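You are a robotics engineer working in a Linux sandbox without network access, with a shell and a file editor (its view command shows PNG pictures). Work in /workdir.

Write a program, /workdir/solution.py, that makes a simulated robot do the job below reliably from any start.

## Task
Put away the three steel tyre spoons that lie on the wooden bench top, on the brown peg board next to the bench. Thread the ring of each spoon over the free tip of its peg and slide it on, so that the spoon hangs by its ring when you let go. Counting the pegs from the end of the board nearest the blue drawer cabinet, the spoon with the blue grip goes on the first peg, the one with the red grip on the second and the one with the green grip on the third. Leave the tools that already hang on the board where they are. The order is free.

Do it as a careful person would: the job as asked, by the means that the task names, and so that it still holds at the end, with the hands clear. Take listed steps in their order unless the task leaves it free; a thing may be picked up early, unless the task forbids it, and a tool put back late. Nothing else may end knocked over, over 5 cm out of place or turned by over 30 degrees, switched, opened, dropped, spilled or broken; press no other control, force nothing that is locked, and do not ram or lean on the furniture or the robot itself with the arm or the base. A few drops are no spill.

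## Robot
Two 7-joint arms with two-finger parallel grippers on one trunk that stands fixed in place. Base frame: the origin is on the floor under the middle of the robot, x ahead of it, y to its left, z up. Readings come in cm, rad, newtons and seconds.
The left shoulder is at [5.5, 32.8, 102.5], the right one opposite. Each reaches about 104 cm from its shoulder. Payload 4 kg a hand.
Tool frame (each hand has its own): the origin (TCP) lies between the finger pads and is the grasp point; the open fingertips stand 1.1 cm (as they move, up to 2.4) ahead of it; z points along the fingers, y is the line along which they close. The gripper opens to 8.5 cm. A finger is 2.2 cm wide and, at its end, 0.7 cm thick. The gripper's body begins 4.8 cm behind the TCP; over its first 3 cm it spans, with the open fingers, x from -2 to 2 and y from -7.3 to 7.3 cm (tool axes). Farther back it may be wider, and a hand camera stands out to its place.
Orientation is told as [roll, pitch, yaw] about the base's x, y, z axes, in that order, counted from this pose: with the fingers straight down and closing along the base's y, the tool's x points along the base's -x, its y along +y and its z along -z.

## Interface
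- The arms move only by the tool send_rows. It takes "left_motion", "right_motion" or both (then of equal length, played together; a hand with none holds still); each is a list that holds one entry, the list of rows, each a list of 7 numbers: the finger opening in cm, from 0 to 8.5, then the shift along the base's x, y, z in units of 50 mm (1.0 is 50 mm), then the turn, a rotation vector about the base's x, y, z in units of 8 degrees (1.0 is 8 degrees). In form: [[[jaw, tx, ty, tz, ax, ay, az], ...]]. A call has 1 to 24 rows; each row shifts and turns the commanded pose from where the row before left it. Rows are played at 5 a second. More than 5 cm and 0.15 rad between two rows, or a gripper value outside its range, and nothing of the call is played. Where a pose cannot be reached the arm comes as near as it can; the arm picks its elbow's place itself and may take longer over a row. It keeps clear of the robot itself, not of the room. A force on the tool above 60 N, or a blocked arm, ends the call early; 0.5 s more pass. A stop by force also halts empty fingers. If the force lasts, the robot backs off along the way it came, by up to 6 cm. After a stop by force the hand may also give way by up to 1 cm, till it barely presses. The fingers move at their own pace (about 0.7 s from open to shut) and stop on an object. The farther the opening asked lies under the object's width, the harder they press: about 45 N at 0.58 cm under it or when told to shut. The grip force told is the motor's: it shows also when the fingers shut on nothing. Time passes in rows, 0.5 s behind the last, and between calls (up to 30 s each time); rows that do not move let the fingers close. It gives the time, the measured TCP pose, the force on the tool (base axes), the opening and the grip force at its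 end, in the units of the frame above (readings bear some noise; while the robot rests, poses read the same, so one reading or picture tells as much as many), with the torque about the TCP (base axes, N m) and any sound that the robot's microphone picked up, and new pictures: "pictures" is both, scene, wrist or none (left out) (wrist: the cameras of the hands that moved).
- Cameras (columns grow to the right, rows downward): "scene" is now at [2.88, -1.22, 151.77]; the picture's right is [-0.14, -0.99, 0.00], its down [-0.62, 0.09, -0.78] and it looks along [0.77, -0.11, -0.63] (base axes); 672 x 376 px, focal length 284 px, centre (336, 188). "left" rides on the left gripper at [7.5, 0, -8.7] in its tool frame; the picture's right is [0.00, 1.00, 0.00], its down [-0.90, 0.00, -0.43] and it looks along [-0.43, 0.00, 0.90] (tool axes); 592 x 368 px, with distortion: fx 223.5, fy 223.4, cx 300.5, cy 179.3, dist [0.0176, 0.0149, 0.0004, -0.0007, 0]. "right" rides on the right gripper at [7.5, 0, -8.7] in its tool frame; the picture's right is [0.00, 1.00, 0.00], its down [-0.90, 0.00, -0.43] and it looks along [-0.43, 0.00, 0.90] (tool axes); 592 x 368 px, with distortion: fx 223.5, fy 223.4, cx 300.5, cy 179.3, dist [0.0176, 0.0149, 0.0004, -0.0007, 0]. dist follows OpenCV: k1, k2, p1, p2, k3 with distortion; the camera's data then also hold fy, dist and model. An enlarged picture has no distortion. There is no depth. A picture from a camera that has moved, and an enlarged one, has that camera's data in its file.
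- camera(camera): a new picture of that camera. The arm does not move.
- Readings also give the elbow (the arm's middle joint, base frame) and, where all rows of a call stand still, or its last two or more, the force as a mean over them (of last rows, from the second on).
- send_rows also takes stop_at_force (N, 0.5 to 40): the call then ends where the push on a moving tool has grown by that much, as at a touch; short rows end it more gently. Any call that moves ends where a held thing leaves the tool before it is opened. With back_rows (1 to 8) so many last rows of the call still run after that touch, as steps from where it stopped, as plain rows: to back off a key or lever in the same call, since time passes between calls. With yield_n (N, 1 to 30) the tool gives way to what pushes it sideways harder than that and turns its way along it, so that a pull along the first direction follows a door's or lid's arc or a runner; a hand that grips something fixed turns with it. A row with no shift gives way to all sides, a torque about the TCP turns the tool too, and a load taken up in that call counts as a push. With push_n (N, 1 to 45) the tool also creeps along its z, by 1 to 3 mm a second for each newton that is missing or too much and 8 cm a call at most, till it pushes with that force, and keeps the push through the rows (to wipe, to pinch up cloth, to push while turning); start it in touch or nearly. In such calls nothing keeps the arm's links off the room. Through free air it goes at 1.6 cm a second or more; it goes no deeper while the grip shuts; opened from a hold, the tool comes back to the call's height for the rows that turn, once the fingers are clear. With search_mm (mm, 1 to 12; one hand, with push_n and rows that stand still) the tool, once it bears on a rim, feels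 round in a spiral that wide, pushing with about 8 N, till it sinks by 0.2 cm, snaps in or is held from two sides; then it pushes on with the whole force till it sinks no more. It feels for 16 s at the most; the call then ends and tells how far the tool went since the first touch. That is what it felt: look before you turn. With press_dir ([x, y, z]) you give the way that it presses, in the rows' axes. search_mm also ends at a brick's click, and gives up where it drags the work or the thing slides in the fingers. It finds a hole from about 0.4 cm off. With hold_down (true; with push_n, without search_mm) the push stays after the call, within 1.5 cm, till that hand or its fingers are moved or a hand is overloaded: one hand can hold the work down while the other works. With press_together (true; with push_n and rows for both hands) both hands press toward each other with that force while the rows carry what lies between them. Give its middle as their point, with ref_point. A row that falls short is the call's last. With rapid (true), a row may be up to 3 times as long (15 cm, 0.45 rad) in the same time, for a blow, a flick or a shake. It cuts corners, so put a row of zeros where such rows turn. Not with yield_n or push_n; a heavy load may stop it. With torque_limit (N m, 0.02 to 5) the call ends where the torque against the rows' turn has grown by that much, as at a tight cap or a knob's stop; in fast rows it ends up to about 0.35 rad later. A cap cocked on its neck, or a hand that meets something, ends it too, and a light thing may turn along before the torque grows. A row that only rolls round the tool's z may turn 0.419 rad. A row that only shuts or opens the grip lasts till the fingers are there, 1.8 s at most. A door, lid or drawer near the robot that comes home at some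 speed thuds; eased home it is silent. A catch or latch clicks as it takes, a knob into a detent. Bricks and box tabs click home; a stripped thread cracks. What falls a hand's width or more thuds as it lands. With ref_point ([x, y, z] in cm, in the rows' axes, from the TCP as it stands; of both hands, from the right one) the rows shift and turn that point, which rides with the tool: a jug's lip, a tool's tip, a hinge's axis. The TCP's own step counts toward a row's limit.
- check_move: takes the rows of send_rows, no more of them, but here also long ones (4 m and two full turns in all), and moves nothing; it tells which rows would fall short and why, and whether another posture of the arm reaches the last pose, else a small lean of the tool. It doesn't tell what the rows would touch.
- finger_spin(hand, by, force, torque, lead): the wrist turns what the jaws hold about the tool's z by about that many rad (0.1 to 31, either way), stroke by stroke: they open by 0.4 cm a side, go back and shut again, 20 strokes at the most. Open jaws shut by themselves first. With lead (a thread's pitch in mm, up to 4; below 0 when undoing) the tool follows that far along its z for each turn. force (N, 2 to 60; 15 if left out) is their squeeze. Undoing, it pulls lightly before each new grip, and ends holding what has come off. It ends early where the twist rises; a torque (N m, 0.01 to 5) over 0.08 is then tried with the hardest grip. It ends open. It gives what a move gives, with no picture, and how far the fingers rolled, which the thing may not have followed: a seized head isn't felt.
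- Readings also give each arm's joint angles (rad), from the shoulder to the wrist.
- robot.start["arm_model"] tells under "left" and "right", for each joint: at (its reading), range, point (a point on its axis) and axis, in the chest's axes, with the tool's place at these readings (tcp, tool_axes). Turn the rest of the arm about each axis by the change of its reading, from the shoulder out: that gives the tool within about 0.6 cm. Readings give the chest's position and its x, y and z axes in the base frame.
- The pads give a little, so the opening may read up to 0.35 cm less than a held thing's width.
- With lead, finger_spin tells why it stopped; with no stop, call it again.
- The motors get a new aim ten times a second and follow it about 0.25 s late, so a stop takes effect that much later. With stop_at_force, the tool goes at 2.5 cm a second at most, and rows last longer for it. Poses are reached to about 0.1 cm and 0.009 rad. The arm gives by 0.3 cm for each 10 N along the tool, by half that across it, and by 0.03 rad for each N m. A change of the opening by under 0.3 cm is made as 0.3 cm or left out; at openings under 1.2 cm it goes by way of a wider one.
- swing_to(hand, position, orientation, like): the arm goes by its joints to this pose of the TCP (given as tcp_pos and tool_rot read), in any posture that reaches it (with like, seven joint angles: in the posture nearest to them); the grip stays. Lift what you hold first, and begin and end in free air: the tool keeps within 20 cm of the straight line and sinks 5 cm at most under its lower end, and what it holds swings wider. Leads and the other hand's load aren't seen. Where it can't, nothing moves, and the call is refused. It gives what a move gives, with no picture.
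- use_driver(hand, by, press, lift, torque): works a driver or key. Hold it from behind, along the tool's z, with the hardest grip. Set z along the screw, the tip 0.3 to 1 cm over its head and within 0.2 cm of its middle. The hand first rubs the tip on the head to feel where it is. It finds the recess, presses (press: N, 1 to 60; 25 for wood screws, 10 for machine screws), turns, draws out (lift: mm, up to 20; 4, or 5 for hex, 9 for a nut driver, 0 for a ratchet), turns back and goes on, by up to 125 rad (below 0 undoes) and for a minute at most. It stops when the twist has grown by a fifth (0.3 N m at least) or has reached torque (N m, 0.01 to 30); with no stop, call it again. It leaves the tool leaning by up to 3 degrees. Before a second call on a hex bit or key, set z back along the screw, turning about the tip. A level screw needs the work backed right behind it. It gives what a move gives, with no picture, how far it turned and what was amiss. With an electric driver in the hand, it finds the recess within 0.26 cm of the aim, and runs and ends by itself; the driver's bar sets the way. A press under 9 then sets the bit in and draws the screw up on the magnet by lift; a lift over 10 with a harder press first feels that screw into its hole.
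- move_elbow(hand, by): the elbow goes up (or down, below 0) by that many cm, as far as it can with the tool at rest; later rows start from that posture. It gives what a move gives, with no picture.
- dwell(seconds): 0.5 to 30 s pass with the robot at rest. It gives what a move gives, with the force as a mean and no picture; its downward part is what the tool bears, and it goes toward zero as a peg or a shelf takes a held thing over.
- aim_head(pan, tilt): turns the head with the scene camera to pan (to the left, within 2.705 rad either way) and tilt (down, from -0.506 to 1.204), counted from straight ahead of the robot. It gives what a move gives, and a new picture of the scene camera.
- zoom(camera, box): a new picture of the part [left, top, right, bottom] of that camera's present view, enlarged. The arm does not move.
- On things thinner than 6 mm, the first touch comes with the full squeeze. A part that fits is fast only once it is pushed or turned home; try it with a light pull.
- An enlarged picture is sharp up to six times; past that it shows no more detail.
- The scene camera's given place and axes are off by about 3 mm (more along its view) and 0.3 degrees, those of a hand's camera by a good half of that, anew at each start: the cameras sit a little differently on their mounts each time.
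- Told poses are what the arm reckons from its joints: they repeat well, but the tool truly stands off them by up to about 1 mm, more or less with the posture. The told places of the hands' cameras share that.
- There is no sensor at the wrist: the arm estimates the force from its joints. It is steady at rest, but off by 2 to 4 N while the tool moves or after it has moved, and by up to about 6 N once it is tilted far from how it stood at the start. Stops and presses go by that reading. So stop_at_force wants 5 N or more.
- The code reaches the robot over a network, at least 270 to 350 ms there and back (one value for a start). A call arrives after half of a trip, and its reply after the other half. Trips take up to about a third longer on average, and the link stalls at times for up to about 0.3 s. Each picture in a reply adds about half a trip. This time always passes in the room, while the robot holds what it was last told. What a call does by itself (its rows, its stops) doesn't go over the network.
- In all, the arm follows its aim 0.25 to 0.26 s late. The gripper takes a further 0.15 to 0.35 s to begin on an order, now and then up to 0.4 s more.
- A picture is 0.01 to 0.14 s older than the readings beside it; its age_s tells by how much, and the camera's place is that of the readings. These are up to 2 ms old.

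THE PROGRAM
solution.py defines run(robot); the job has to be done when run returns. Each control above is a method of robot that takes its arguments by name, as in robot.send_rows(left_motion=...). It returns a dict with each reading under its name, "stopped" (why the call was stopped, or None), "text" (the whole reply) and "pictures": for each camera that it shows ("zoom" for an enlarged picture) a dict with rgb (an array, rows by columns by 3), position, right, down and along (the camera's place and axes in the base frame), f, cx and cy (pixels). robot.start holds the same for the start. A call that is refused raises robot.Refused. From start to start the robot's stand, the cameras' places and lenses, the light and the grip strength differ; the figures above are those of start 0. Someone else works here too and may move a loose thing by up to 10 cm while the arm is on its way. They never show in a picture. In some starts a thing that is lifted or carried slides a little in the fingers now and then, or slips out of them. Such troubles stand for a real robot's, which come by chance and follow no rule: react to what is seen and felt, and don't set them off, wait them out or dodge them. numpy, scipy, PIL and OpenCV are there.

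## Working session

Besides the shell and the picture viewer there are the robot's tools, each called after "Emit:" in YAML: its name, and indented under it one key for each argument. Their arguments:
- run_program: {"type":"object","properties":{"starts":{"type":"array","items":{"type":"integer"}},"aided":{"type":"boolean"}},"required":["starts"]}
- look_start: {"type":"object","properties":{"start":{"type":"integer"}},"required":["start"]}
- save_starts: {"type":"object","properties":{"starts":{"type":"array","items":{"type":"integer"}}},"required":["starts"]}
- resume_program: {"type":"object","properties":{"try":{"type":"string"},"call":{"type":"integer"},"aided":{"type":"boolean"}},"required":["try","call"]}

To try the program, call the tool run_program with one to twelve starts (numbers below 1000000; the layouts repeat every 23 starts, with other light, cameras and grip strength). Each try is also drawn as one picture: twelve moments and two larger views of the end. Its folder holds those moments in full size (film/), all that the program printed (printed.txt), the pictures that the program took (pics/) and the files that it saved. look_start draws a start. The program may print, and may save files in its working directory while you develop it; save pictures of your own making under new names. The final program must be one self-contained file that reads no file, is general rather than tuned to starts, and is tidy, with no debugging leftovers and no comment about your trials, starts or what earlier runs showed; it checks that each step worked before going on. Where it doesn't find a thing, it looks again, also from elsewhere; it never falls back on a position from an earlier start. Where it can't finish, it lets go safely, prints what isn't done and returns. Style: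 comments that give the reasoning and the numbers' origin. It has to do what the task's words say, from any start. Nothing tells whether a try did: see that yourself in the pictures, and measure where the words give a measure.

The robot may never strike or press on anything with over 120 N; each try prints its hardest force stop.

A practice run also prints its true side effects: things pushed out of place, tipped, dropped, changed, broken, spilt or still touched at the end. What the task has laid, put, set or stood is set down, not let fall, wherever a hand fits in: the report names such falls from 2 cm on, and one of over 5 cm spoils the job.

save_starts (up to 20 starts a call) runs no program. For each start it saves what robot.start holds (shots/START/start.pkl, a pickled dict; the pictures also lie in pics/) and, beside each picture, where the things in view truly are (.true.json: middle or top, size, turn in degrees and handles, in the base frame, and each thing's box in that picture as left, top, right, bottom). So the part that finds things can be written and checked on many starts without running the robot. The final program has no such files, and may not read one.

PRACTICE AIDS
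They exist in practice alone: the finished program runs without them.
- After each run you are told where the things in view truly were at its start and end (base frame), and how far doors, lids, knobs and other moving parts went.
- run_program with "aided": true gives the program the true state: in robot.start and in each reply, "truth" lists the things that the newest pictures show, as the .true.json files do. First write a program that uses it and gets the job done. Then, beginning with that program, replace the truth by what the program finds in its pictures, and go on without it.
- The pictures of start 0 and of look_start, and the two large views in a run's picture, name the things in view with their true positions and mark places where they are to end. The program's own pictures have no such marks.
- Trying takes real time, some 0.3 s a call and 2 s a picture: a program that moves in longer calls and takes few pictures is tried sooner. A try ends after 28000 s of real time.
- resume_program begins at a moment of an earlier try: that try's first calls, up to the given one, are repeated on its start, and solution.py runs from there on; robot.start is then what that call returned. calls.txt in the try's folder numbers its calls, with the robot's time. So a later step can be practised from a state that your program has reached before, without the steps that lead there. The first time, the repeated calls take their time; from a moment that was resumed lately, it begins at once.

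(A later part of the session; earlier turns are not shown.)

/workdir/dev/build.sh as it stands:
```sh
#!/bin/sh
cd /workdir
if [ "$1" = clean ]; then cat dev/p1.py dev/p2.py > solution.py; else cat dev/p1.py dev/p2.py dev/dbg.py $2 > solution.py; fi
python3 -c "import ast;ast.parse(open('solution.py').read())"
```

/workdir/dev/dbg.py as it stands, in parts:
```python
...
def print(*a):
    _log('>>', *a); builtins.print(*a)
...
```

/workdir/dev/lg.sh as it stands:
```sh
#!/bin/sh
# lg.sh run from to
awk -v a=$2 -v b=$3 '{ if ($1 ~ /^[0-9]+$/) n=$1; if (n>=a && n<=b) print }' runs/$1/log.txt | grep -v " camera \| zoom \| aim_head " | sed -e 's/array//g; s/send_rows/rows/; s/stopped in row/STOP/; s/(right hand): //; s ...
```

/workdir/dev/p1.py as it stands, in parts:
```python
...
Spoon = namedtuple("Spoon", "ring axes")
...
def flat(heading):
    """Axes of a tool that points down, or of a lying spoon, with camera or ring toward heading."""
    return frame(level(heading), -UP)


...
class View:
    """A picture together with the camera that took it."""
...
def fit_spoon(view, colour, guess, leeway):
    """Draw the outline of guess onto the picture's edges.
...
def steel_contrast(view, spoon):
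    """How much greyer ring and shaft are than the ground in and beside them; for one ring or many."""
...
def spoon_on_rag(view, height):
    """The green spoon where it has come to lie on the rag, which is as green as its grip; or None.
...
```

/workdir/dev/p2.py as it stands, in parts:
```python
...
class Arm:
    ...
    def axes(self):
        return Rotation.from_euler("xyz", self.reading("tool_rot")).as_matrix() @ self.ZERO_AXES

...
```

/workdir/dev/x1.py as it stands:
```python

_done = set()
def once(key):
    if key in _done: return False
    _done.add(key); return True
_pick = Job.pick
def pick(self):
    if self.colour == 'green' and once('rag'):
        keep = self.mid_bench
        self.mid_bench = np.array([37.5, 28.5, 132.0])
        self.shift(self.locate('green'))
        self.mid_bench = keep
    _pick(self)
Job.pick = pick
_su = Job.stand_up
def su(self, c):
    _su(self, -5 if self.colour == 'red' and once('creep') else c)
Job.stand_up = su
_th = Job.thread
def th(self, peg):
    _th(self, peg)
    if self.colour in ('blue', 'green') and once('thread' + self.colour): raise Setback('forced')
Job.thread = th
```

```bash
cd /workdir && dev/lg.sh 014_start0 40 270 150 | grep -v "still_there\|ring_miss\|best_hold\| lying" | awk '{print}' | sed 's/ F \[[^]]*\]//' | sed -n '10,200p' | cut -c1-125
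```

```text
53 rows r 105.7 [51.24, 13.04, 89.56] w 4.23 0.1 q [ 0.74 0.95 -0.15 0.85 0.13 1.36 -0.86] 
54 rows r 109.0 [51.23, 13.1, 88.22] w 4.23 0.0 q [ 0.74 0.96 -0.15 0.87 0.13 1.32 -0.87] STOP 12 the force on the tool chang
55 rows r 110.2 [51.22, 13.11, 88.38] w 4.23 0.1 q [ 0.74 0.95 -0.15 0.87 0.13 1.33 -0.87] 
57 rows r 112.9 [51.23, 13.05, 88.44] w 2.39 44.8 q [ 0.74 0.94 -0.15 0.89 0.13 1.31 -0.87] 
58 rows r 114.6 [51.21, 13.08, 92.37] w 2.39 44.6 q [ 0.74 0.93 -0.15 0.8 0.13 1.42 -0.86] 
59 rows r 117.0 [46.87, 7.81, 92.48] w 2.39 44.6 q [ 0.62 0.76 -0.34 1.16 0.24 1.26 -0.16] 
60 rows r 120.9 [46.9, 7.8, 103.9] w 2.39 44.6 q [ 1.13 0.42 0.43 2.38 0.1 -0.94 -0.21] 
61 rows r 124.3 [46.89, 7.88, 132.04] w 2.39 45.3 q [ 1.19 -0.06 0.37 2.04 -0.12 -0.41 0.13] 
 in_hand [ 8.15 -0.19 2.16] tilt -1.2 creep 0.05
>> red spoon: it sits too near the fingertips
 in_hand [ 8.11 -0.19 2.18] tilt -1.2 creep 0.07
64 rows r 129.4 [46.86, 7.76, 103.95] w 2.39 45.0 q [ 1.14 0.42 0.46 2.38 0.13 -0.95 -0.24] 
65 rows r 133.2 [46.86, 7.9, 92.37] w 2.39 44.4 q [ 0.57 0.78 -0.43 1.17 0.3 1.25 -0.21] 
66 rows r 135.4 [46.89, 7.8, 89.22] w 2.39 44.8 q [ 0.58 0.8 -0.41 1.22 0.32 1.18 -0.23] 
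67 rows r 138.1 [46.92, 7.86, 88.43] w 2.39 44.3 q [ 0.58 0.81 -0.41 1.22 0.32 1.17 -0.22] STOP 9 the force on the tool chang
68 rows r 140.2 [46.92, 7.87, 88.44] w 4.23 0.1 q [ 0.58 0.81 -0.41 1.22 0.32 1.17 -0.22] 
69 rows r 141.7 [46.88, 7.76, 92.44] w 4.23 0.0 q [ 0.58 0.77 -0.42 1.16 0.3 1.26 -0.2 ] 
70 rows r 143.4 [46.84, 7.83, 101.36] w 4.23 0.1 q [ 0.6 0.72 -0.42 0.97 0.27 1.5 -0.17] 
71 rows r 147.4 [39.96, -38.0, 114.97] w 4.23 0.1 q [-0.21 0.07 -0.07 1.46 0.01 1.61 0.14] 
 locate ['red'] -> ('ring', ([53.29, 13.89, 86.68]), 'u', ([0.71, 0.71, 0. ]))
74 rows r 153.6 [47.54, 8.08, 100.57] w 4.23 0.0 q [ 0.6 0.74 -0.42 0.95 0.28 1.5 -0.16] 
76 rows r 159.2 [46.79, 8.02, 90.36] w 4.23 0.0 q [ 0.59 0.79 -0.4 1.19 0.3 1.21 -0.2 ] 
78 rows r 161.1 [46.8, 8.04, 89.52] w 4.23 0.1 q [ 0.59 0.8 -0.4 1.21 0.3 1.19 -0.21] 
79 rows r 164.1 [46.84, 8.02, 88.19] w 4.23 0.1 q [ 0.59 0.81 -0.39 1.22 0.31 1.16 -0.21] STOP 11 the force on the tool chang
80 rows r 165.3 [46.81, 8.0, 88.46] w 4.23 0.0 q [ 0.59 0.81 -0.39 1.22 0.31 1.17 -0.21] 
82 rows r 167.9 [46.83, 8.01, 88.43] w 2.39 44.6 q [ 0.58 0.81 -0.39 1.23 0.3 1.16 -0.21] 
83 rows r 169.6 [46.84, 7.97, 92.41] w 2.39 45.1 q [ 0.59 0.77 -0.4 1.16 0.29 1.26 -0.2 ] 
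84 rows r 170.8 [46.88, 7.84, 92.39] w 2.39 44.4 q [ 0.59 0.77 -0.4 1.16 0.29 1.26 -0.2 ] 
85 rows r 174.8 [46.88, 7.89, 103.91] w 2.39 45.1 q [ 1.11 0.42 0.42 2.38 0.11 -0.95 -0.21] 
86 rows r 178.3 [46.82, 7.89, 132.06] w 2.39 45.1 q [ 1.16 -0.06 0.35 2.04 -0.07 -0.42 0.09] 
 in_hand [ 8.08 -0.25 2.21] tilt -1.5 creep -0.01
88 rows r 182.8 [50.09, -40.02, 132.0] w 2.39 45.2 q [ 0.64 -0.55 0.59 2.27 -0.41 -0.28 0.7 ] 
89 rows r 185.2 [66.84, -50.51, 130.56] w 2.39 45.2 q [ 1.53 -0.65 1.5 1.91 -0.08 -0.33 0.72] 
 in_hand [ 8.17 -0.18 2.09] tilt -1.2 creep -0.08
91 rows r 187.9 [72.89, -50.41, 130.59] w 2.39 44.5 q [ 1.76 -0.66 1.68 1.76 -0.09 -0.32 0.74] 
 in_hand [ 8.11 -0.16 2.06] tilt -1.2 creep -0.12
93 rows r 191.4 [76.9, -50.46, 130.2] w 2.39 44.8 q [ 1.9 -0.69 1.79 1.64 -0.11 -0.29 0.76] 
 in_hand [ 8.13 -0.22 2.09] tilt -1.2 creep -0.09
95 rows r 194.3 [79.33, -50.48, 129.83] w 2.39 44.6 q [ 1.98 -0.72 1.84 1.58 -0.1 -0.29 0.78] 
96 rows r 197.8 [79.34, -50.52, 129.02] w 2.39 44.7 q [ 1.98 -0.74 1.84 1.59 -0.08 -0.32 0.79] STOP 13 the force on the tool 
 in_hand [ 8.13 -0.24 2.14] tilt -1.4 creep -0.06
98 rows r 200.3 [79.34, -50.51, 129.03] w 4.23 0.1 q [ 1.98 -0.74 1.84 1.59 -0.08 -0.32 0.79] 
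99 rows r 202.2 [75.35, -50.5, 128.97] w 4.23 0.1 q [ 1.85 -0.7 1.75 1.72 -0.07 -0.35 0.76] 
100 rows r 204.2 [68.8, -50.31, 131.3] w 8.51 0.0 q [ 1.59 -0.6 1.56 1.83 -0.1 -0.28 0.69] 
 hangs ['red'] -> True
102 rows r 207.3 [49.94, -39.97, 131.94] w 8.51 0.1 q [ 0.62 -0.55 0.58 2.27 -0.4 -0.29 0.68] 
 locate ['blue'] -> ('ring', ([60.75, -7.79, 86.64]), 'u', ([1. , 0.01, 0. ]))
105 swing_to r 215.9 [40.04, -37.99, 115.0] w 8.51 0.1 q [-0.07 0.07 0.09 1.45 -0.01 1.62 0.15] 
106 rows r 219.3 [51.81, -7.85, 100.54] w 4.21 0.1 q [ 0.44 0.55 -0.1 1.25 0.06 1.35 -0.54] 
108 rows r 224.8 [51.09, -7.8, 90.42] w 4.21 0.0 q [ 0.45 0.62 -0.1 1.48 0.07 1.05 -0.55] 
110 rows r 226.7 [51.03, -7.86, 89.51] w 4.21 0.0 q [ 0.45 0.63 -0.1 1.48 0.07 1.04 -0.56] 
111 rows r 229.5 [51.03, -7.81, 88.23] w 4.21 0.4 q [ 0.45 0.65 -0.1 1.5 0.07 1. -0.55] STOP 10 the force on the tool changed
112 rows r 230.8 [51.05, -7.79, 88.44] w 4.21 0.0 q [ 0.44 0.64 -0.1 1.49 0.06 1.01 -0.55] 
114 rows r 233.5 [51.06, -7.82, 88.42] w 2.39 44.8 q [ 0.45 0.65 -0.1 1.49 0.07 1.01 -0.56] 
115 rows r 235.2 [51.07, -7.85, 92.48] w 2.39 44.8 q [ 0.44 0.6 -0.1 1.44 0.06 1.11 -0.55] 
116 rows r 237.8 [46.83, 7.86, 92.34] w 2.39 44.8 q [ 0.65 0.75 -0.28 1.17 0.2 1.24 -0.15] 
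117 rows r 241.4 [46.87, 7.82, 105.51] w 2.39 44.9 q [ 1.11 0.36 0.4 2.36 0.1 -0.88 -0.19] 
118 rows r 244.9 [46.85, 7.88, 132.02] w 2.39 44.5 q [ 1.14 -0.06 0.34 2.04 -0.08 -0.41 0.1 ] 
 in_hand [ 8.85 -0.23 2.21] tilt -1.4 creep 0.05
120 rows r 249.5 [49.9, -40.02, 131.91] w 2.39 44.9 q [ 0.64 -0.55 0.59 2.28 -0.41 -0.3 0.7 ] 
121 rows r 251.7 [66.84, -41.92, 129.85] w 2.39 45.5 q [ 1.61 -0.45 1.54 2.01 -0.13 -0.48 0.56] 
 in_hand [ 8.89 -0.21 2.06] tilt -0.7 creep -0.01
123 rows r 254.4 [72.85, -41.86, 129.85] w 2.39 45.2 q [ 1.91 -0.48 1.8 1.85 -0.17 -0.46 0.62] 
 in_hand [ 8.92 -0.22 1.96] tilt -0.2 creep -0.02
125 rows r 258.0 [76.89, -41.83, 129.25] w 2.39 44.6 q [ 2.07 -0.54 1.92 1.74 -0.19 -0.43 0.68] 
 in_hand [ 8.92 -0.18 2.03] tilt -0.7 creep -0.03
127 rows r 260.9 [79.38, -41.85, 129.09] w 2.39 44.6 q [ 2.16 -0.58 1.98 1.67 -0.2 -0.43 0.72] 
128 rows r 264.5 [79.38, -41.86, 128.27] w 2.39 44.6 q [ 2.16 -0.6 1.98 1.69 -0.19 -0.45 0.72] STOP 13 the force on the tool 
 in_hand [ 8.89 -0.19 1.95] tilt -0.2 creep -0.03
 in_hand [ 8.89 -0.19 2. ] tilt -0.5 creep -0.04
131 rows r 267.6 [79.4, -41.91, 129.32] w 2.39 44.2 q [ 2.16 -0.58 1.98 1.66 -0.21 -0.42 0.72] 
132 rows r 272.5 [69.91, -41.9, 129.31] w 2.39 44.9 q [ 1.78 -0.47 1.69 1.95 -0.14 -0.48 0.59] 
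>> blue spoon: forced
133 rows r 274.8 [50.0, -39.93, 131.96] w 2.39 44.6 q [ 0.6 -0.54 0.57 2.27 -0.35 -0.28 0.62] 
 in_hand [ 8.91 -0.22 2.07] tilt -0.7 creep 0.00
135 rows r 280.4 [46.91, 7.78, 117.39] w 2.39 44.7 q [ 1.16 0.23 0.45 2.34 0.07 -0.98 -0.14] 
136 rows r 285.7 [46.88, 7.8, 92.38] w 2.39 45.2 q [ 0.57 0.77 -0.43 1.17 0.3 1.25 -0.2 ] 
137 rows r 288.0 [46.91, 7.79, 89.21] w 2.39 44.6 q [ 0.57 0.81 -0.42 1.22 0.31 1.19 -0.21] 
138 rows r 290.5 [46.92, 7.83, 88.43] w 2.39 44.9 q [ 0.58 0.81 -0.41 1.23 0.32 1.16 -0.22] STOP 8 the force on the tool chan
139 rows r 292.4 [46.93, 7.82, 88.45] w 4.23 0.0 q [ 0.58 0.81 -0.41 1.23 0.32 1.16 -0.22] 
140 rows r 293.9 [46.94, 7.78, 92.4] w 4.23 0.2 q [ 0.58 0.77 -0.41 1.17 0.3 1.26 -0.2 ] 
141 rows r 295.6 [46.86, 7.82, 101.39] w 4.23 0.0 q [ 0.6 0.71 -0.42 0.98 0.28 1.5 -0.17] 
142 rows r 299.7 [40.0, -38.05, 115.0] w 4.23 0.0 q [-0.22 0.07 -0.07 1.45 -0.01 1.62 0.15] 
 locate ['blue'] -> ('ring', ([53.84, 14.35, 86.66]), 'u', ([0.71, 0.7 , 0. ]))
145 rows r 305.9 [48.04, 8.63, 100.47] w 4.23 0.1 q [ 0.61 0.76 -0.41 0.92 0.29 1.51 -0.17] 
147 rows r 311.3 [47.33, 8.47, 90.45] w 4.23 0.0 q [ 0.59 0.81 -0.4 1.16 0.3 1.22 -0.2 ] 
149 rows r 313.1 [47.27, 8.43, 89.51] w 4.23 0.1 q [ 0.59 0.81 -0.4 1.18 0.3 1.2 -0.2 ] 
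150 rows r 316.4 [47.37, 8.42, 88.23] w 4.23 0.0 q [ 0.59 0.83 -0.41 1.19 0.33 1.19 -0.21] STOP 12 the force on the tool chan
151 rows r 317.6 [47.35, 8.46, 88.42] w 4.23 0.0 q [ 0.59 0.83 -0.41 1.19 0.33 1.19 -0.21] 
153 rows r 320.2 [47.34, 8.47, 88.39] w 2.39 44.7 q [ 0.59 0.83 -0.41 1.19 0.33 1.19 -0.21] 
154 rows r 321.9 [47.32, 8.45, 92.46] w 2.39 44.4 q [ 0.58 0.79 -0.42 1.13 0.31 1.28 -0.19] 
155 rows r 323.1 [46.89, 7.84, 92.33] w 2.39 44.8 q [ 0.58 0.78 -0.42 1.16 0.31 1.27 -0.21] 
156 rows r 327.0 [46.89, 7.8, 106.15] w 2.39 44.6 q [ 1.15 0.35 0.45 2.35 0.12 -0.85 -0.21] 
157 rows r 330.4 [46.85, 7.8, 132.07] w 2.39 45.2 q [ 1.19 -0.07 0.38 2.04 -0.08 -0.41 0.09] 
 in_hand [ 8.09 -0.3 2.13] tilt -0.9 creep 0.05
159 rows r 334.9 [49.96, -39.92, 132.05] w 2.39 44.8 q [ 0.62 -0.55 0.58 2.26 -0.43 -0.27 0.7 ] 
160 rows r 337.2 [66.84, -42.01, 130.49] w 2.39 44.0 q [ 1.6 -0.45 1.51 2. -0.17 -0.47 0.61] 
 in_hand [ 8.23 -0.2 1.99] tilt -0.6 creep -0.05
162 rows r 339.9 [72.83, -41.89, 130.54] w 2.39 44.9 q [ 1.9 -0.48 1.77 1.84 -0.21 -0.43 0.66] 
 in_hand [ 8.2 -0.24 1.96] tilt -0.5 creep -0.06
164 rows r 343.3 [76.83, -41.88, 130.02] w 2.39 44.5 q [ 2.06 -0.54 1.9 1.73 -0.23 -0.43 0.72] 
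 in_hand [ 8.12 -0.2 2.1 ] tilt -0.8 creep 0.04
166 rows r 346.1 [79.4, -41.92, 129.76] w 2.39 44.7 q [ 2.15 -0.59 1.96 1.65 -0.23 -0.4 0.75] 
167 rows r 349.8 [79.42, -41.93, 128.98] w 2.39 44.9 q [ 2.15 -0.6 1.96 1.67 -0.21 -0.43 0.75] STOP 15 the force on the tool 
 in_hand [ 8.19 -0.22 2.04] tilt -0.7 creep -0.02
169 rows r 352.3 [79.42, -41.93, 128.99] w 4.23 0.1 q [ 2.15 -0.6 1.96 1.67 -0.21 -0.43 0.75] 
170 rows r 354.3 [75.36, -41.95, 128.94] w 4.23 0.0 q [ 2.01 -0.55 1.85 1.8 -0.19 -0.47 0.7 ] 
171 rows r 356.3 [68.87, -41.65, 131.21] w 8.51 0.0 q [ 1.68 -0.42 1.59 1.92 -0.19 -0.4 0.6 ] 
 hangs ['blue'] -> True
173 rows r 359.2 [49.94, -40.02, 131.98] w 8.51 0.0 q [ 0.63 -0.55 0.58 2.27 -0.41 -0.29 0.69] 
 locate ['green'] -> ('ring', ([ 33.66, -16.92, 86.74]), 'u', ([ 0.02, -1. , 0. ]))
176 swing_to r 368.1 [40.03, -38.02, 115.01] w 8.51 0.0 q [-0.07 0.07 0.09 1.45 -0.01 1.62 0.16] 
177 rows r 371.8 [33.34, -7.32, 100.59] w 4.21 0.0 q [ 0.56 0.22 -0.24 1.75 0.06 1.18 -2.36] 
179 rows r 377.3 [33.25, -7.4, 90.39] w 4.21 0.1 q [ 0.58 0.35 -0.21 1.96 0.09 0.84 -2.42] 
181 rows r 379.2 [33.25, -7.32, 89.66] w 4.21 0.1 q [ 0.59 0.36 -0.21 1.97 0.1 0.82 -2.43] 
182 rows r 382.3 [33.24, -7.25, 88.21] w 4.21 0.1 q [ 0.57 0.39 -0.24 1.98 0.13 0.78 -2.45] STOP 11 the force on the tool cha
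183 rows r 383.5 [33.21, -7.35, 88.35] w 4.21 0.0 q [ 0.57 0.39 -0.24 1.98 0.12 0.79 -2.45] 
185 rows r 386.2 [33.22, -7.33, 88.39] w 2.39 44.8 q [ 0.57 0.39 -0.24 1.98 0.12 0.79 -2.45] 
186 rows r 387.7 [33.21, -7.3, 89.94] w 2.39 44.8 q [ 0.57 0.36 -0.24 1.96 0.12 0.83 -2.45] 
187 rows r 393.4 [36.94, 27.26, 90.83] w 2.39 45.0 q [ 0.93 1.11 -0.74 0.59 0.65 1.57 -0.22] 
188 rows r 395.0 [36.96, 27.19, 89.2] w 2.39 45.0 q [ 0.92 1.13 -0.73 0.61 0.65 1.54 -0.23] 
189 rows r 397.6 [36.96, 27.25, 88.58] w 2.39 44.6 q [ 0.92 1.13 -0.73 0.62 0.65 1.52 -0.23] STOP 9 the force on the tool cha
190 rows r 399.5 [36.9, 27.17, 88.59] w 4.23 0.0 q [ 0.92 1.13 -0.73 0.63 0.65 1.52 -0.23] 
191 rows r 401.0 [36.88, 27.2, 92.4] w 4.23 0.1 q [ 0.94 1.11 -0.73 0.54 0.63 1.61 -0.2 ] 
192 rows r 402.8 [35.93, 25.22, 101.39] w 4.23 0.1 q [ 0.97 1.02 -0.71 0.41 0.61 1.8 -0.15] 
193 rows r 407.8 [39.87, -38.08, 115.06] w 4.23 0.0 q [-0.55 0.09 -0.44 1.44 0.04 1.62 0.11] 
194 swing_to r 410.4 [39.99, -37.98, 115.0] w 4.23 0.1 q [-0.11 0.07 0.04 1.45 0. 1.62 0.15] 
 locate ['green'] -> ('ring', ([41.85, 36.08, 86.77]), 'u', ([0.46, 0.89, 0. ]))
197 rows r 419.2 [36.42, 25.45, 100.77] w 4.23 0.0 q [ 1.02 1. -0.38 0.4 0.32 1.76 -0.08] 
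199 rows r 425.1 [36.85, 27.31, 90.68] w 4.23 0.0 q [ 1. 1.07 -0.37 0.58 0.32 1.53 -0.11] 
201 rows r 427.7 [36.6, 27.35, 89.67] w 4.23 0.0 q [ 1. 1.07 -0.37 0.61 0.32 1.49 -0.12] 
202 rows r 430.9 [36.66, 27.38, 88.39] w 4.23 0.1 q [ 1. 1.08 -0.36 0.64 0.32 1.46 -0.12] STOP 11 the force on the tool chang
203 rows r 432.1 [36.63, 27.37, 88.56] w 4.23 0.1 q [ 1. 1.07 -0.36 0.64 0.32 1.46 -0.12] 
205 rows r 434.7 [36.65, 27.38, 88.6] w 2.39 45.1 q [ 1. 1.08 -0.37 0.63 0.32 1.47 -0.12] 
206 rows r 436.4 [36.63, 27.35, 92.52] w 2.39 45.1 q [ 1.02 1.06 -0.36 0.55 0.32 1.56 -0.1 ] 
207 rows r 439.1 [46.89, 7.81, 92.47] w 2.39 45.2 q [ 0.62 0.76 -0.33 1.16 0.24 1.25 -0.16] 
208 rows r 445.1 [46.78, 7.8, 132.03] w 2.39 44.7 q [ 1.29 -0.07 0.47 2.04 -0.11 -0.4 0.14] 
 in_hand [ 9.59 -0.26 1.98] tilt 0.3 creep 0.42
210 rows r 449.6 [50.11, -39.91, 132.01] w 2.39 45.0 q [ 0.69 -0.56 0.6 2.27 -0.54 -0.3 0.82] 
211 rows r 453.0 [66.67, -59.16, 129.3] w 2.39 45.0 q [ 1.49 -0.82 1.5 1.78 -0.1 -0.15 0.92] 
 in_hand [ 9.64 -0.26 2.01] tilt 0.1 creep 0.41
213 rows r 455.9 [72.84, -59.13, 129.15] w 2.39 44.9 q [ 1.69 -0.82 1.64 1.63 -0.1 -0.15 0.92] 
 in_hand [ 9.62 -0.24 1.93] tilt 0.1 creep 0.33
215 rows r 459.3 [76.82, -59.14, 128.64] w 2.39 45.1 q [ 1.81 -0.84 1.73 1.52 -0.1 -0.14 0.92] 
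 in_hand [ 9.63 -0.22 2. ] tilt 0.1 creep 0.40
217 rows r 462.1 [79.36, -59.07, 128.41] w 2.39 44.6 q [ 1.89 -0.86 1.77 1.45 -0.09 -0.11 0.93] 
218 rows r 465.5 [79.37, -59.09, 127.54] w 2.39 45.0 q [ 1.89 -0.88 1.77 1.46 -0.08 -0.13 0.94] STOP 13 the force on the tool
 in_hand [ 9.65 -0.21 1.94] tilt 0.5 creep 0.41
 in_hand [ 9.66 -0.21 1.91] tilt 0.7 creep 0.41
221 rows r 469.3 [79.45, -59.13, 128.55] w 2.39 44.4 q [ 1.89 -0.86 1.78 1.44 -0.09 -0.1 0.93] 
222 rows r 474.2 [69.93, -59.09, 128.6] w 2.39 45.0 q [ 1.59 -0.83 1.58 1.71 -0.07 -0.15 0.89] 
>> green spoon: forced
223 rows r 477.6 [49.91, -39.99, 132.12] w 2.39 44.5 q [ 0.64 -0.55 0.58 2.27 -0.45 -0.28 0.73] 
 in_hand [ 9.61 -0.22 1.98] tilt 0.1 creep 0.38
225 rows r 483.1 [46.89, 7.8, 117.99] w 2.39 45.3 q [ 1.22 0.21 0.5 2.33 0.07 -0.96 -0.14] 
226 rows r 488.9 [46.87, 7.87, 92.29] w 2.39 44.7 q [ 0.59 0.77 -0.38 1.17 0.27 1.25 -0.19] 
227 rows r 491.3 [46.89, 7.89, 89.12] w 2.39 45.0 q [ 0.6 0.8 -0.37 1.21 0.29 1.18 -0.2 ] 
228 rows r 493.7 [46.86, 7.85, 88.47] w 2.39 44.8 q [ 0.6 0.81 -0.36 1.22 0.29 1.17 -0.2 ] STOP 7 the force on the tool chang
229 rows r 495.6 [46.86, 7.85, 88.48] w 4.23 0.1 q [ 0.6 0.81 -0.36 1.22 0.29 1.17 -0.2 ] 
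230 rows r 497.0 [46.89, 7.85, 92.41] w 4.23 0.0 q [ 0.6 0.77 -0.38 1.17 0.27 1.25 -0.18] 
231 rows r 498.7 [46.86, 7.87, 101.39] w 4.23 0.1 q [ 0.62 0.71 -0.38 0.97 0.25 1.5 -0.15] 
232 rows r 502.8 [40.06, -38.08, 114.99] w 4.23 0.0 q [-0.17 0.07 -0.02 1.45 0. 1.61 0.15] 
 locate ['green'] -> ('ring', ([54.35, 14.9 , 86.76]), 'u', ([0.71, 0.7 , 0. ]))
235 rows r 509.9 [48.49, 9.1, 100.8] w 4.23 0.1 q [ 0.63 0.78 -0.38 0.87 0.26 1.54 -0.14] 
237 rows r 515.6 [47.76, 9.07, 90.4] w 4.23 0.0 q [ 0.62 0.82 -0.36 1.12 0.28 1.25 -0.18] 
239 rows r 517.6 [47.79, 8.95, 89.66] w 4.23 0.1 q [ 0.62 0.82 -0.36 1.15 0.28 1.22 -0.18] 
240 rows r 520.8 [47.78, 8.96, 88.21] w 4.23 0.4 q [ 0.61 0.83 -0.36 1.17 0.28 1.18 -0.18] STOP 12 the force on the tool chan
241 rows r 522.8 [47.8, 8.99, 88.31] w 4.23 0.0 q [ 0.61 0.83 -0.36 1.17 0.28 1.18 -0.18] 
243 rows r 525.4 [47.83, 8.96, 88.41] w 2.39 45.1 q [ 0.61 0.83 -0.36 1.17 0.28 1.18 -0.18] 
244 rows r 527.1 [47.81, 9.07, 92.36] w 2.39 44.6 q [ 0.62 0.79 -0.36 1.11 0.27 1.27 -0.17] 
245 rows r 528.4 [46.85, 7.8, 92.48] w 2.39 44.7 q [ 0.61 0.76 -0.36 1.17 0.27 1.26 -0.18] 
246 rows r 534.3 [46.81, 7.86, 131.92] w 2.39 45.0 q [ 1.33 -0.07 0.52 2.04 -0.1 -0.4 0.13] 
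 in_hand [ 8.11 -0.27 2.08] tilt -1.0 creep 0.15
248 rows r 539.9 [50.06, -39.97, 132.05] w 2.39 44.5 q [ 0.7 -0.57 0.59 2.27 -0.58 -0.33 0.86] 
249 rows r 542.6 [66.83, -59.2, 130.71] w 2.39 44.8 q [ 1.49 -0.82 1.49 1.75 -0.14 -0.13 0.95] 
 in_hand [ 8.19 -0.23 2.02] tilt -0.7 creep 0.13
251 rows r 545.4 [72.91, -59.15, 130.64] w 2.39 44.7 q [ 1.69 -0.82 1.62 1.6 -0.13 -0.13 0.96] 
 in_hand [ 8.14 -0.25 2.05] tilt -1.0 creep 0.11
253 rows r 548.9 [76.94, -59.1, 130.12] w 2.39 45.0 q [ 1.82 -0.85 1.71 1.5 -0.13 -0.13 0.96] 
 in_hand [ 8.15 -0.2 2.01] tilt -0.9 creep 0.10
255 rows r 551.8 [79.46, -59.07, 129.81] w 2.39 44.5 q [ 1.89 -0.86 1.76 1.43 -0.12 -0.12 0.96] 
256 rows r 555.2 [79.49, -59.14, 128.98] w 2.39 44.3 q [ 1.89 -0.88 1.75 1.45 -0.1 -0.14 0.97] STOP 12 the force on the tool 
 in_hand [ 8.15 -0.21 2.05] tilt -0.9 creep 0.12
258 rows r 557.7 [79.49, -59.14, 128.98] w 4.23 0.0 q [ 1.89 -0.88 1.75 1.45 -0.1 -0.14 0.97] 
259 rows r 559.8 [75.42, -59.04, 128.99] w 4.23 0.1 q [ 1.77 -0.86 1.67 1.57 -0.1 -0.16 0.95] 
260 rows r 561.8 [68.84, -58.94, 131.31] w 8.49 0.0 q [ 1.55 -0.78 1.55 1.69 -0.13 -0.1 0.9 ] 
 hangs ['green'] -> True
262 rows r 565.1 [49.93, -40.09, 131.89] w 8.49 0.0 q [ 0.65 -0.56 0.59 2.27 -0.47 -0.29 0.76] 
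263 rows r 567.7 [68.89, -50.22, 131.34] w 8.49 0.1 q [ 1.59 -0.62 1.54 1.83 -0.16 -0.27 0.78] 
 hangs ['red'] -> True
265 rows r 570.0 [68.81, -41.76, 131.11] w 8.49 0.0 q [ 1.69 -0.46 1.56 1.93 -0.31 -0.43 0.74] 
```

```bash
cd /workdir && dev/lg.sh 014_start0 194 208 150 | grep -v rows; python3 - <<'E'
import pickle,cv2,numpy as np
ims=[]
for n in (195,196,198,200,204,209):
    o=pickle.load(open(f'runs/014_start0/{n:03d}.pkl','rb')); im=list(o['pictures'].values())[0]['rgb']; ims.append(cv2.resize(im,(444,276)))
cv2.imwrite('/tmp/a.png',np.vstack([np.hstack(ims[:3]),np.hstack(ims[3:])])[...,::-1])
E
```

```text
194 swing_to r 410.4 [39.99, -37.98, 115.0] F [-0.5, 1.0, 1.9] w 4.23 0.1 q [-0.11 0.07 0.04 1.45 0. 1.62 0.15] 
 lying green (([41.85, 36.08, 86.77]), ([0.46, 0.89, 0. ]))
 locate ['green'] -> ('ring', ([41.85, 36.08, 86.77]), 'u', ([0.46, 0.89, 0. ]))
 best_hold [] -> 9.6
 lying green (([41.18, 35.87, 86.73]), ([0.46, 0.89, 0. ]))
 still_there [] -> ('ring', ([41.17, 35.87, 86.73]), 'u', ([0.46, 0.89, 0. ]))
 still_there [] -> ('ring', ([41.19, 35.88, 86.77]), 'u', ([0.46, 0.89, 0. ]))
```

View /tmp/a.png

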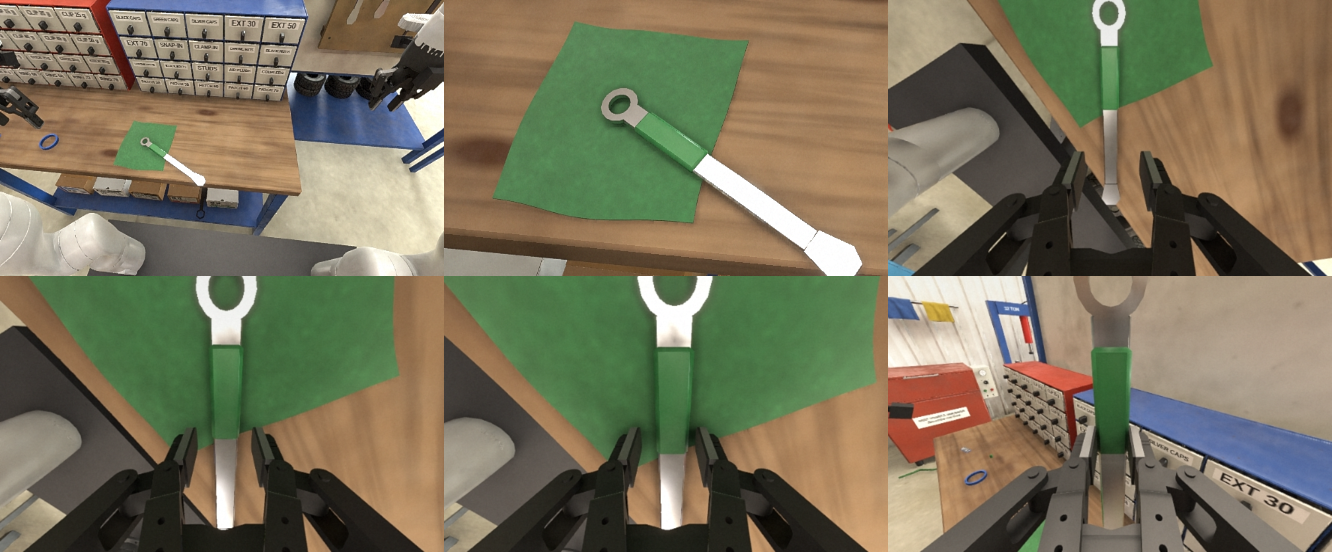

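```bash
cd /workdir
python3 - <<'E'
import pickle,numpy as np
exec(open('/workdir/dev/p1.py').read()+open('/workdir/dev/p2.py').read())
np.set_printoptions(precision=2,suppress=True,linewidth=170)
for n in (195,196,198,200,204):
    o=pickle.load(open(f'runs/014_start0/{n:03d}.pkl','rb')); v=View(list(o['pictures'].values())[0])
    s=spoon_on_rag(v,86.5)
    g=Spoon(np.array([41.2,35.9,86.7]),flat(np.arctan2(.89,.46)))
    print(n,s and (s.ring,s.axes[:2,0],steel_contrast(v,s)),fit_spoon(v,'green',s if n<200 else g,np.array([.5,.5,.2,.01,.01,.05]))[1])
E
dev/build.sh
```

```text
195 (array([42.48, 36.52, 86.5 ]), array([0.5 , 0.87]), np.float64(0.6883631851524115)) {'side': np.float64(0.875), 'end': np.float64(1.0), 'ring': np.float64(0.6285714285714286)}
196 (array([42.05, 36.25, 86.5 ]), array([0.44, 0.9 ]), np.float64(0.7729743005086979)) {'side': np.float64(0.875), 'end': np.float64(1.0), 'ring': np.float64(1.0)}
198 (array([41.48, 36.02, 86.5 ]), array([0.5 , 0.87]), np.float64(0.7546885212262472)) {'side': np.float64(1.0), 'end': np.float64(1.0), 'ring': np.float64(1.0)}
200 (array([40.98, 35.52, 86.5 ]), array([0.5 , 0.87]), np.float64(0.8498215534620814)) {'side': np.float64(0.9166666666666666), 'end': np.float64(1.0), 'ring': np.float64(1.0952380952380953)}
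204 (array([41.48, 36.02, 86.5 ]), array([0.5 , 0.87]), np.float64(0.9007775882879894)) {'side': np.float64(0.7916666666666666), 'end': np.float64(1.0), 'ring': np.float64(0.9714285714285714)}
```

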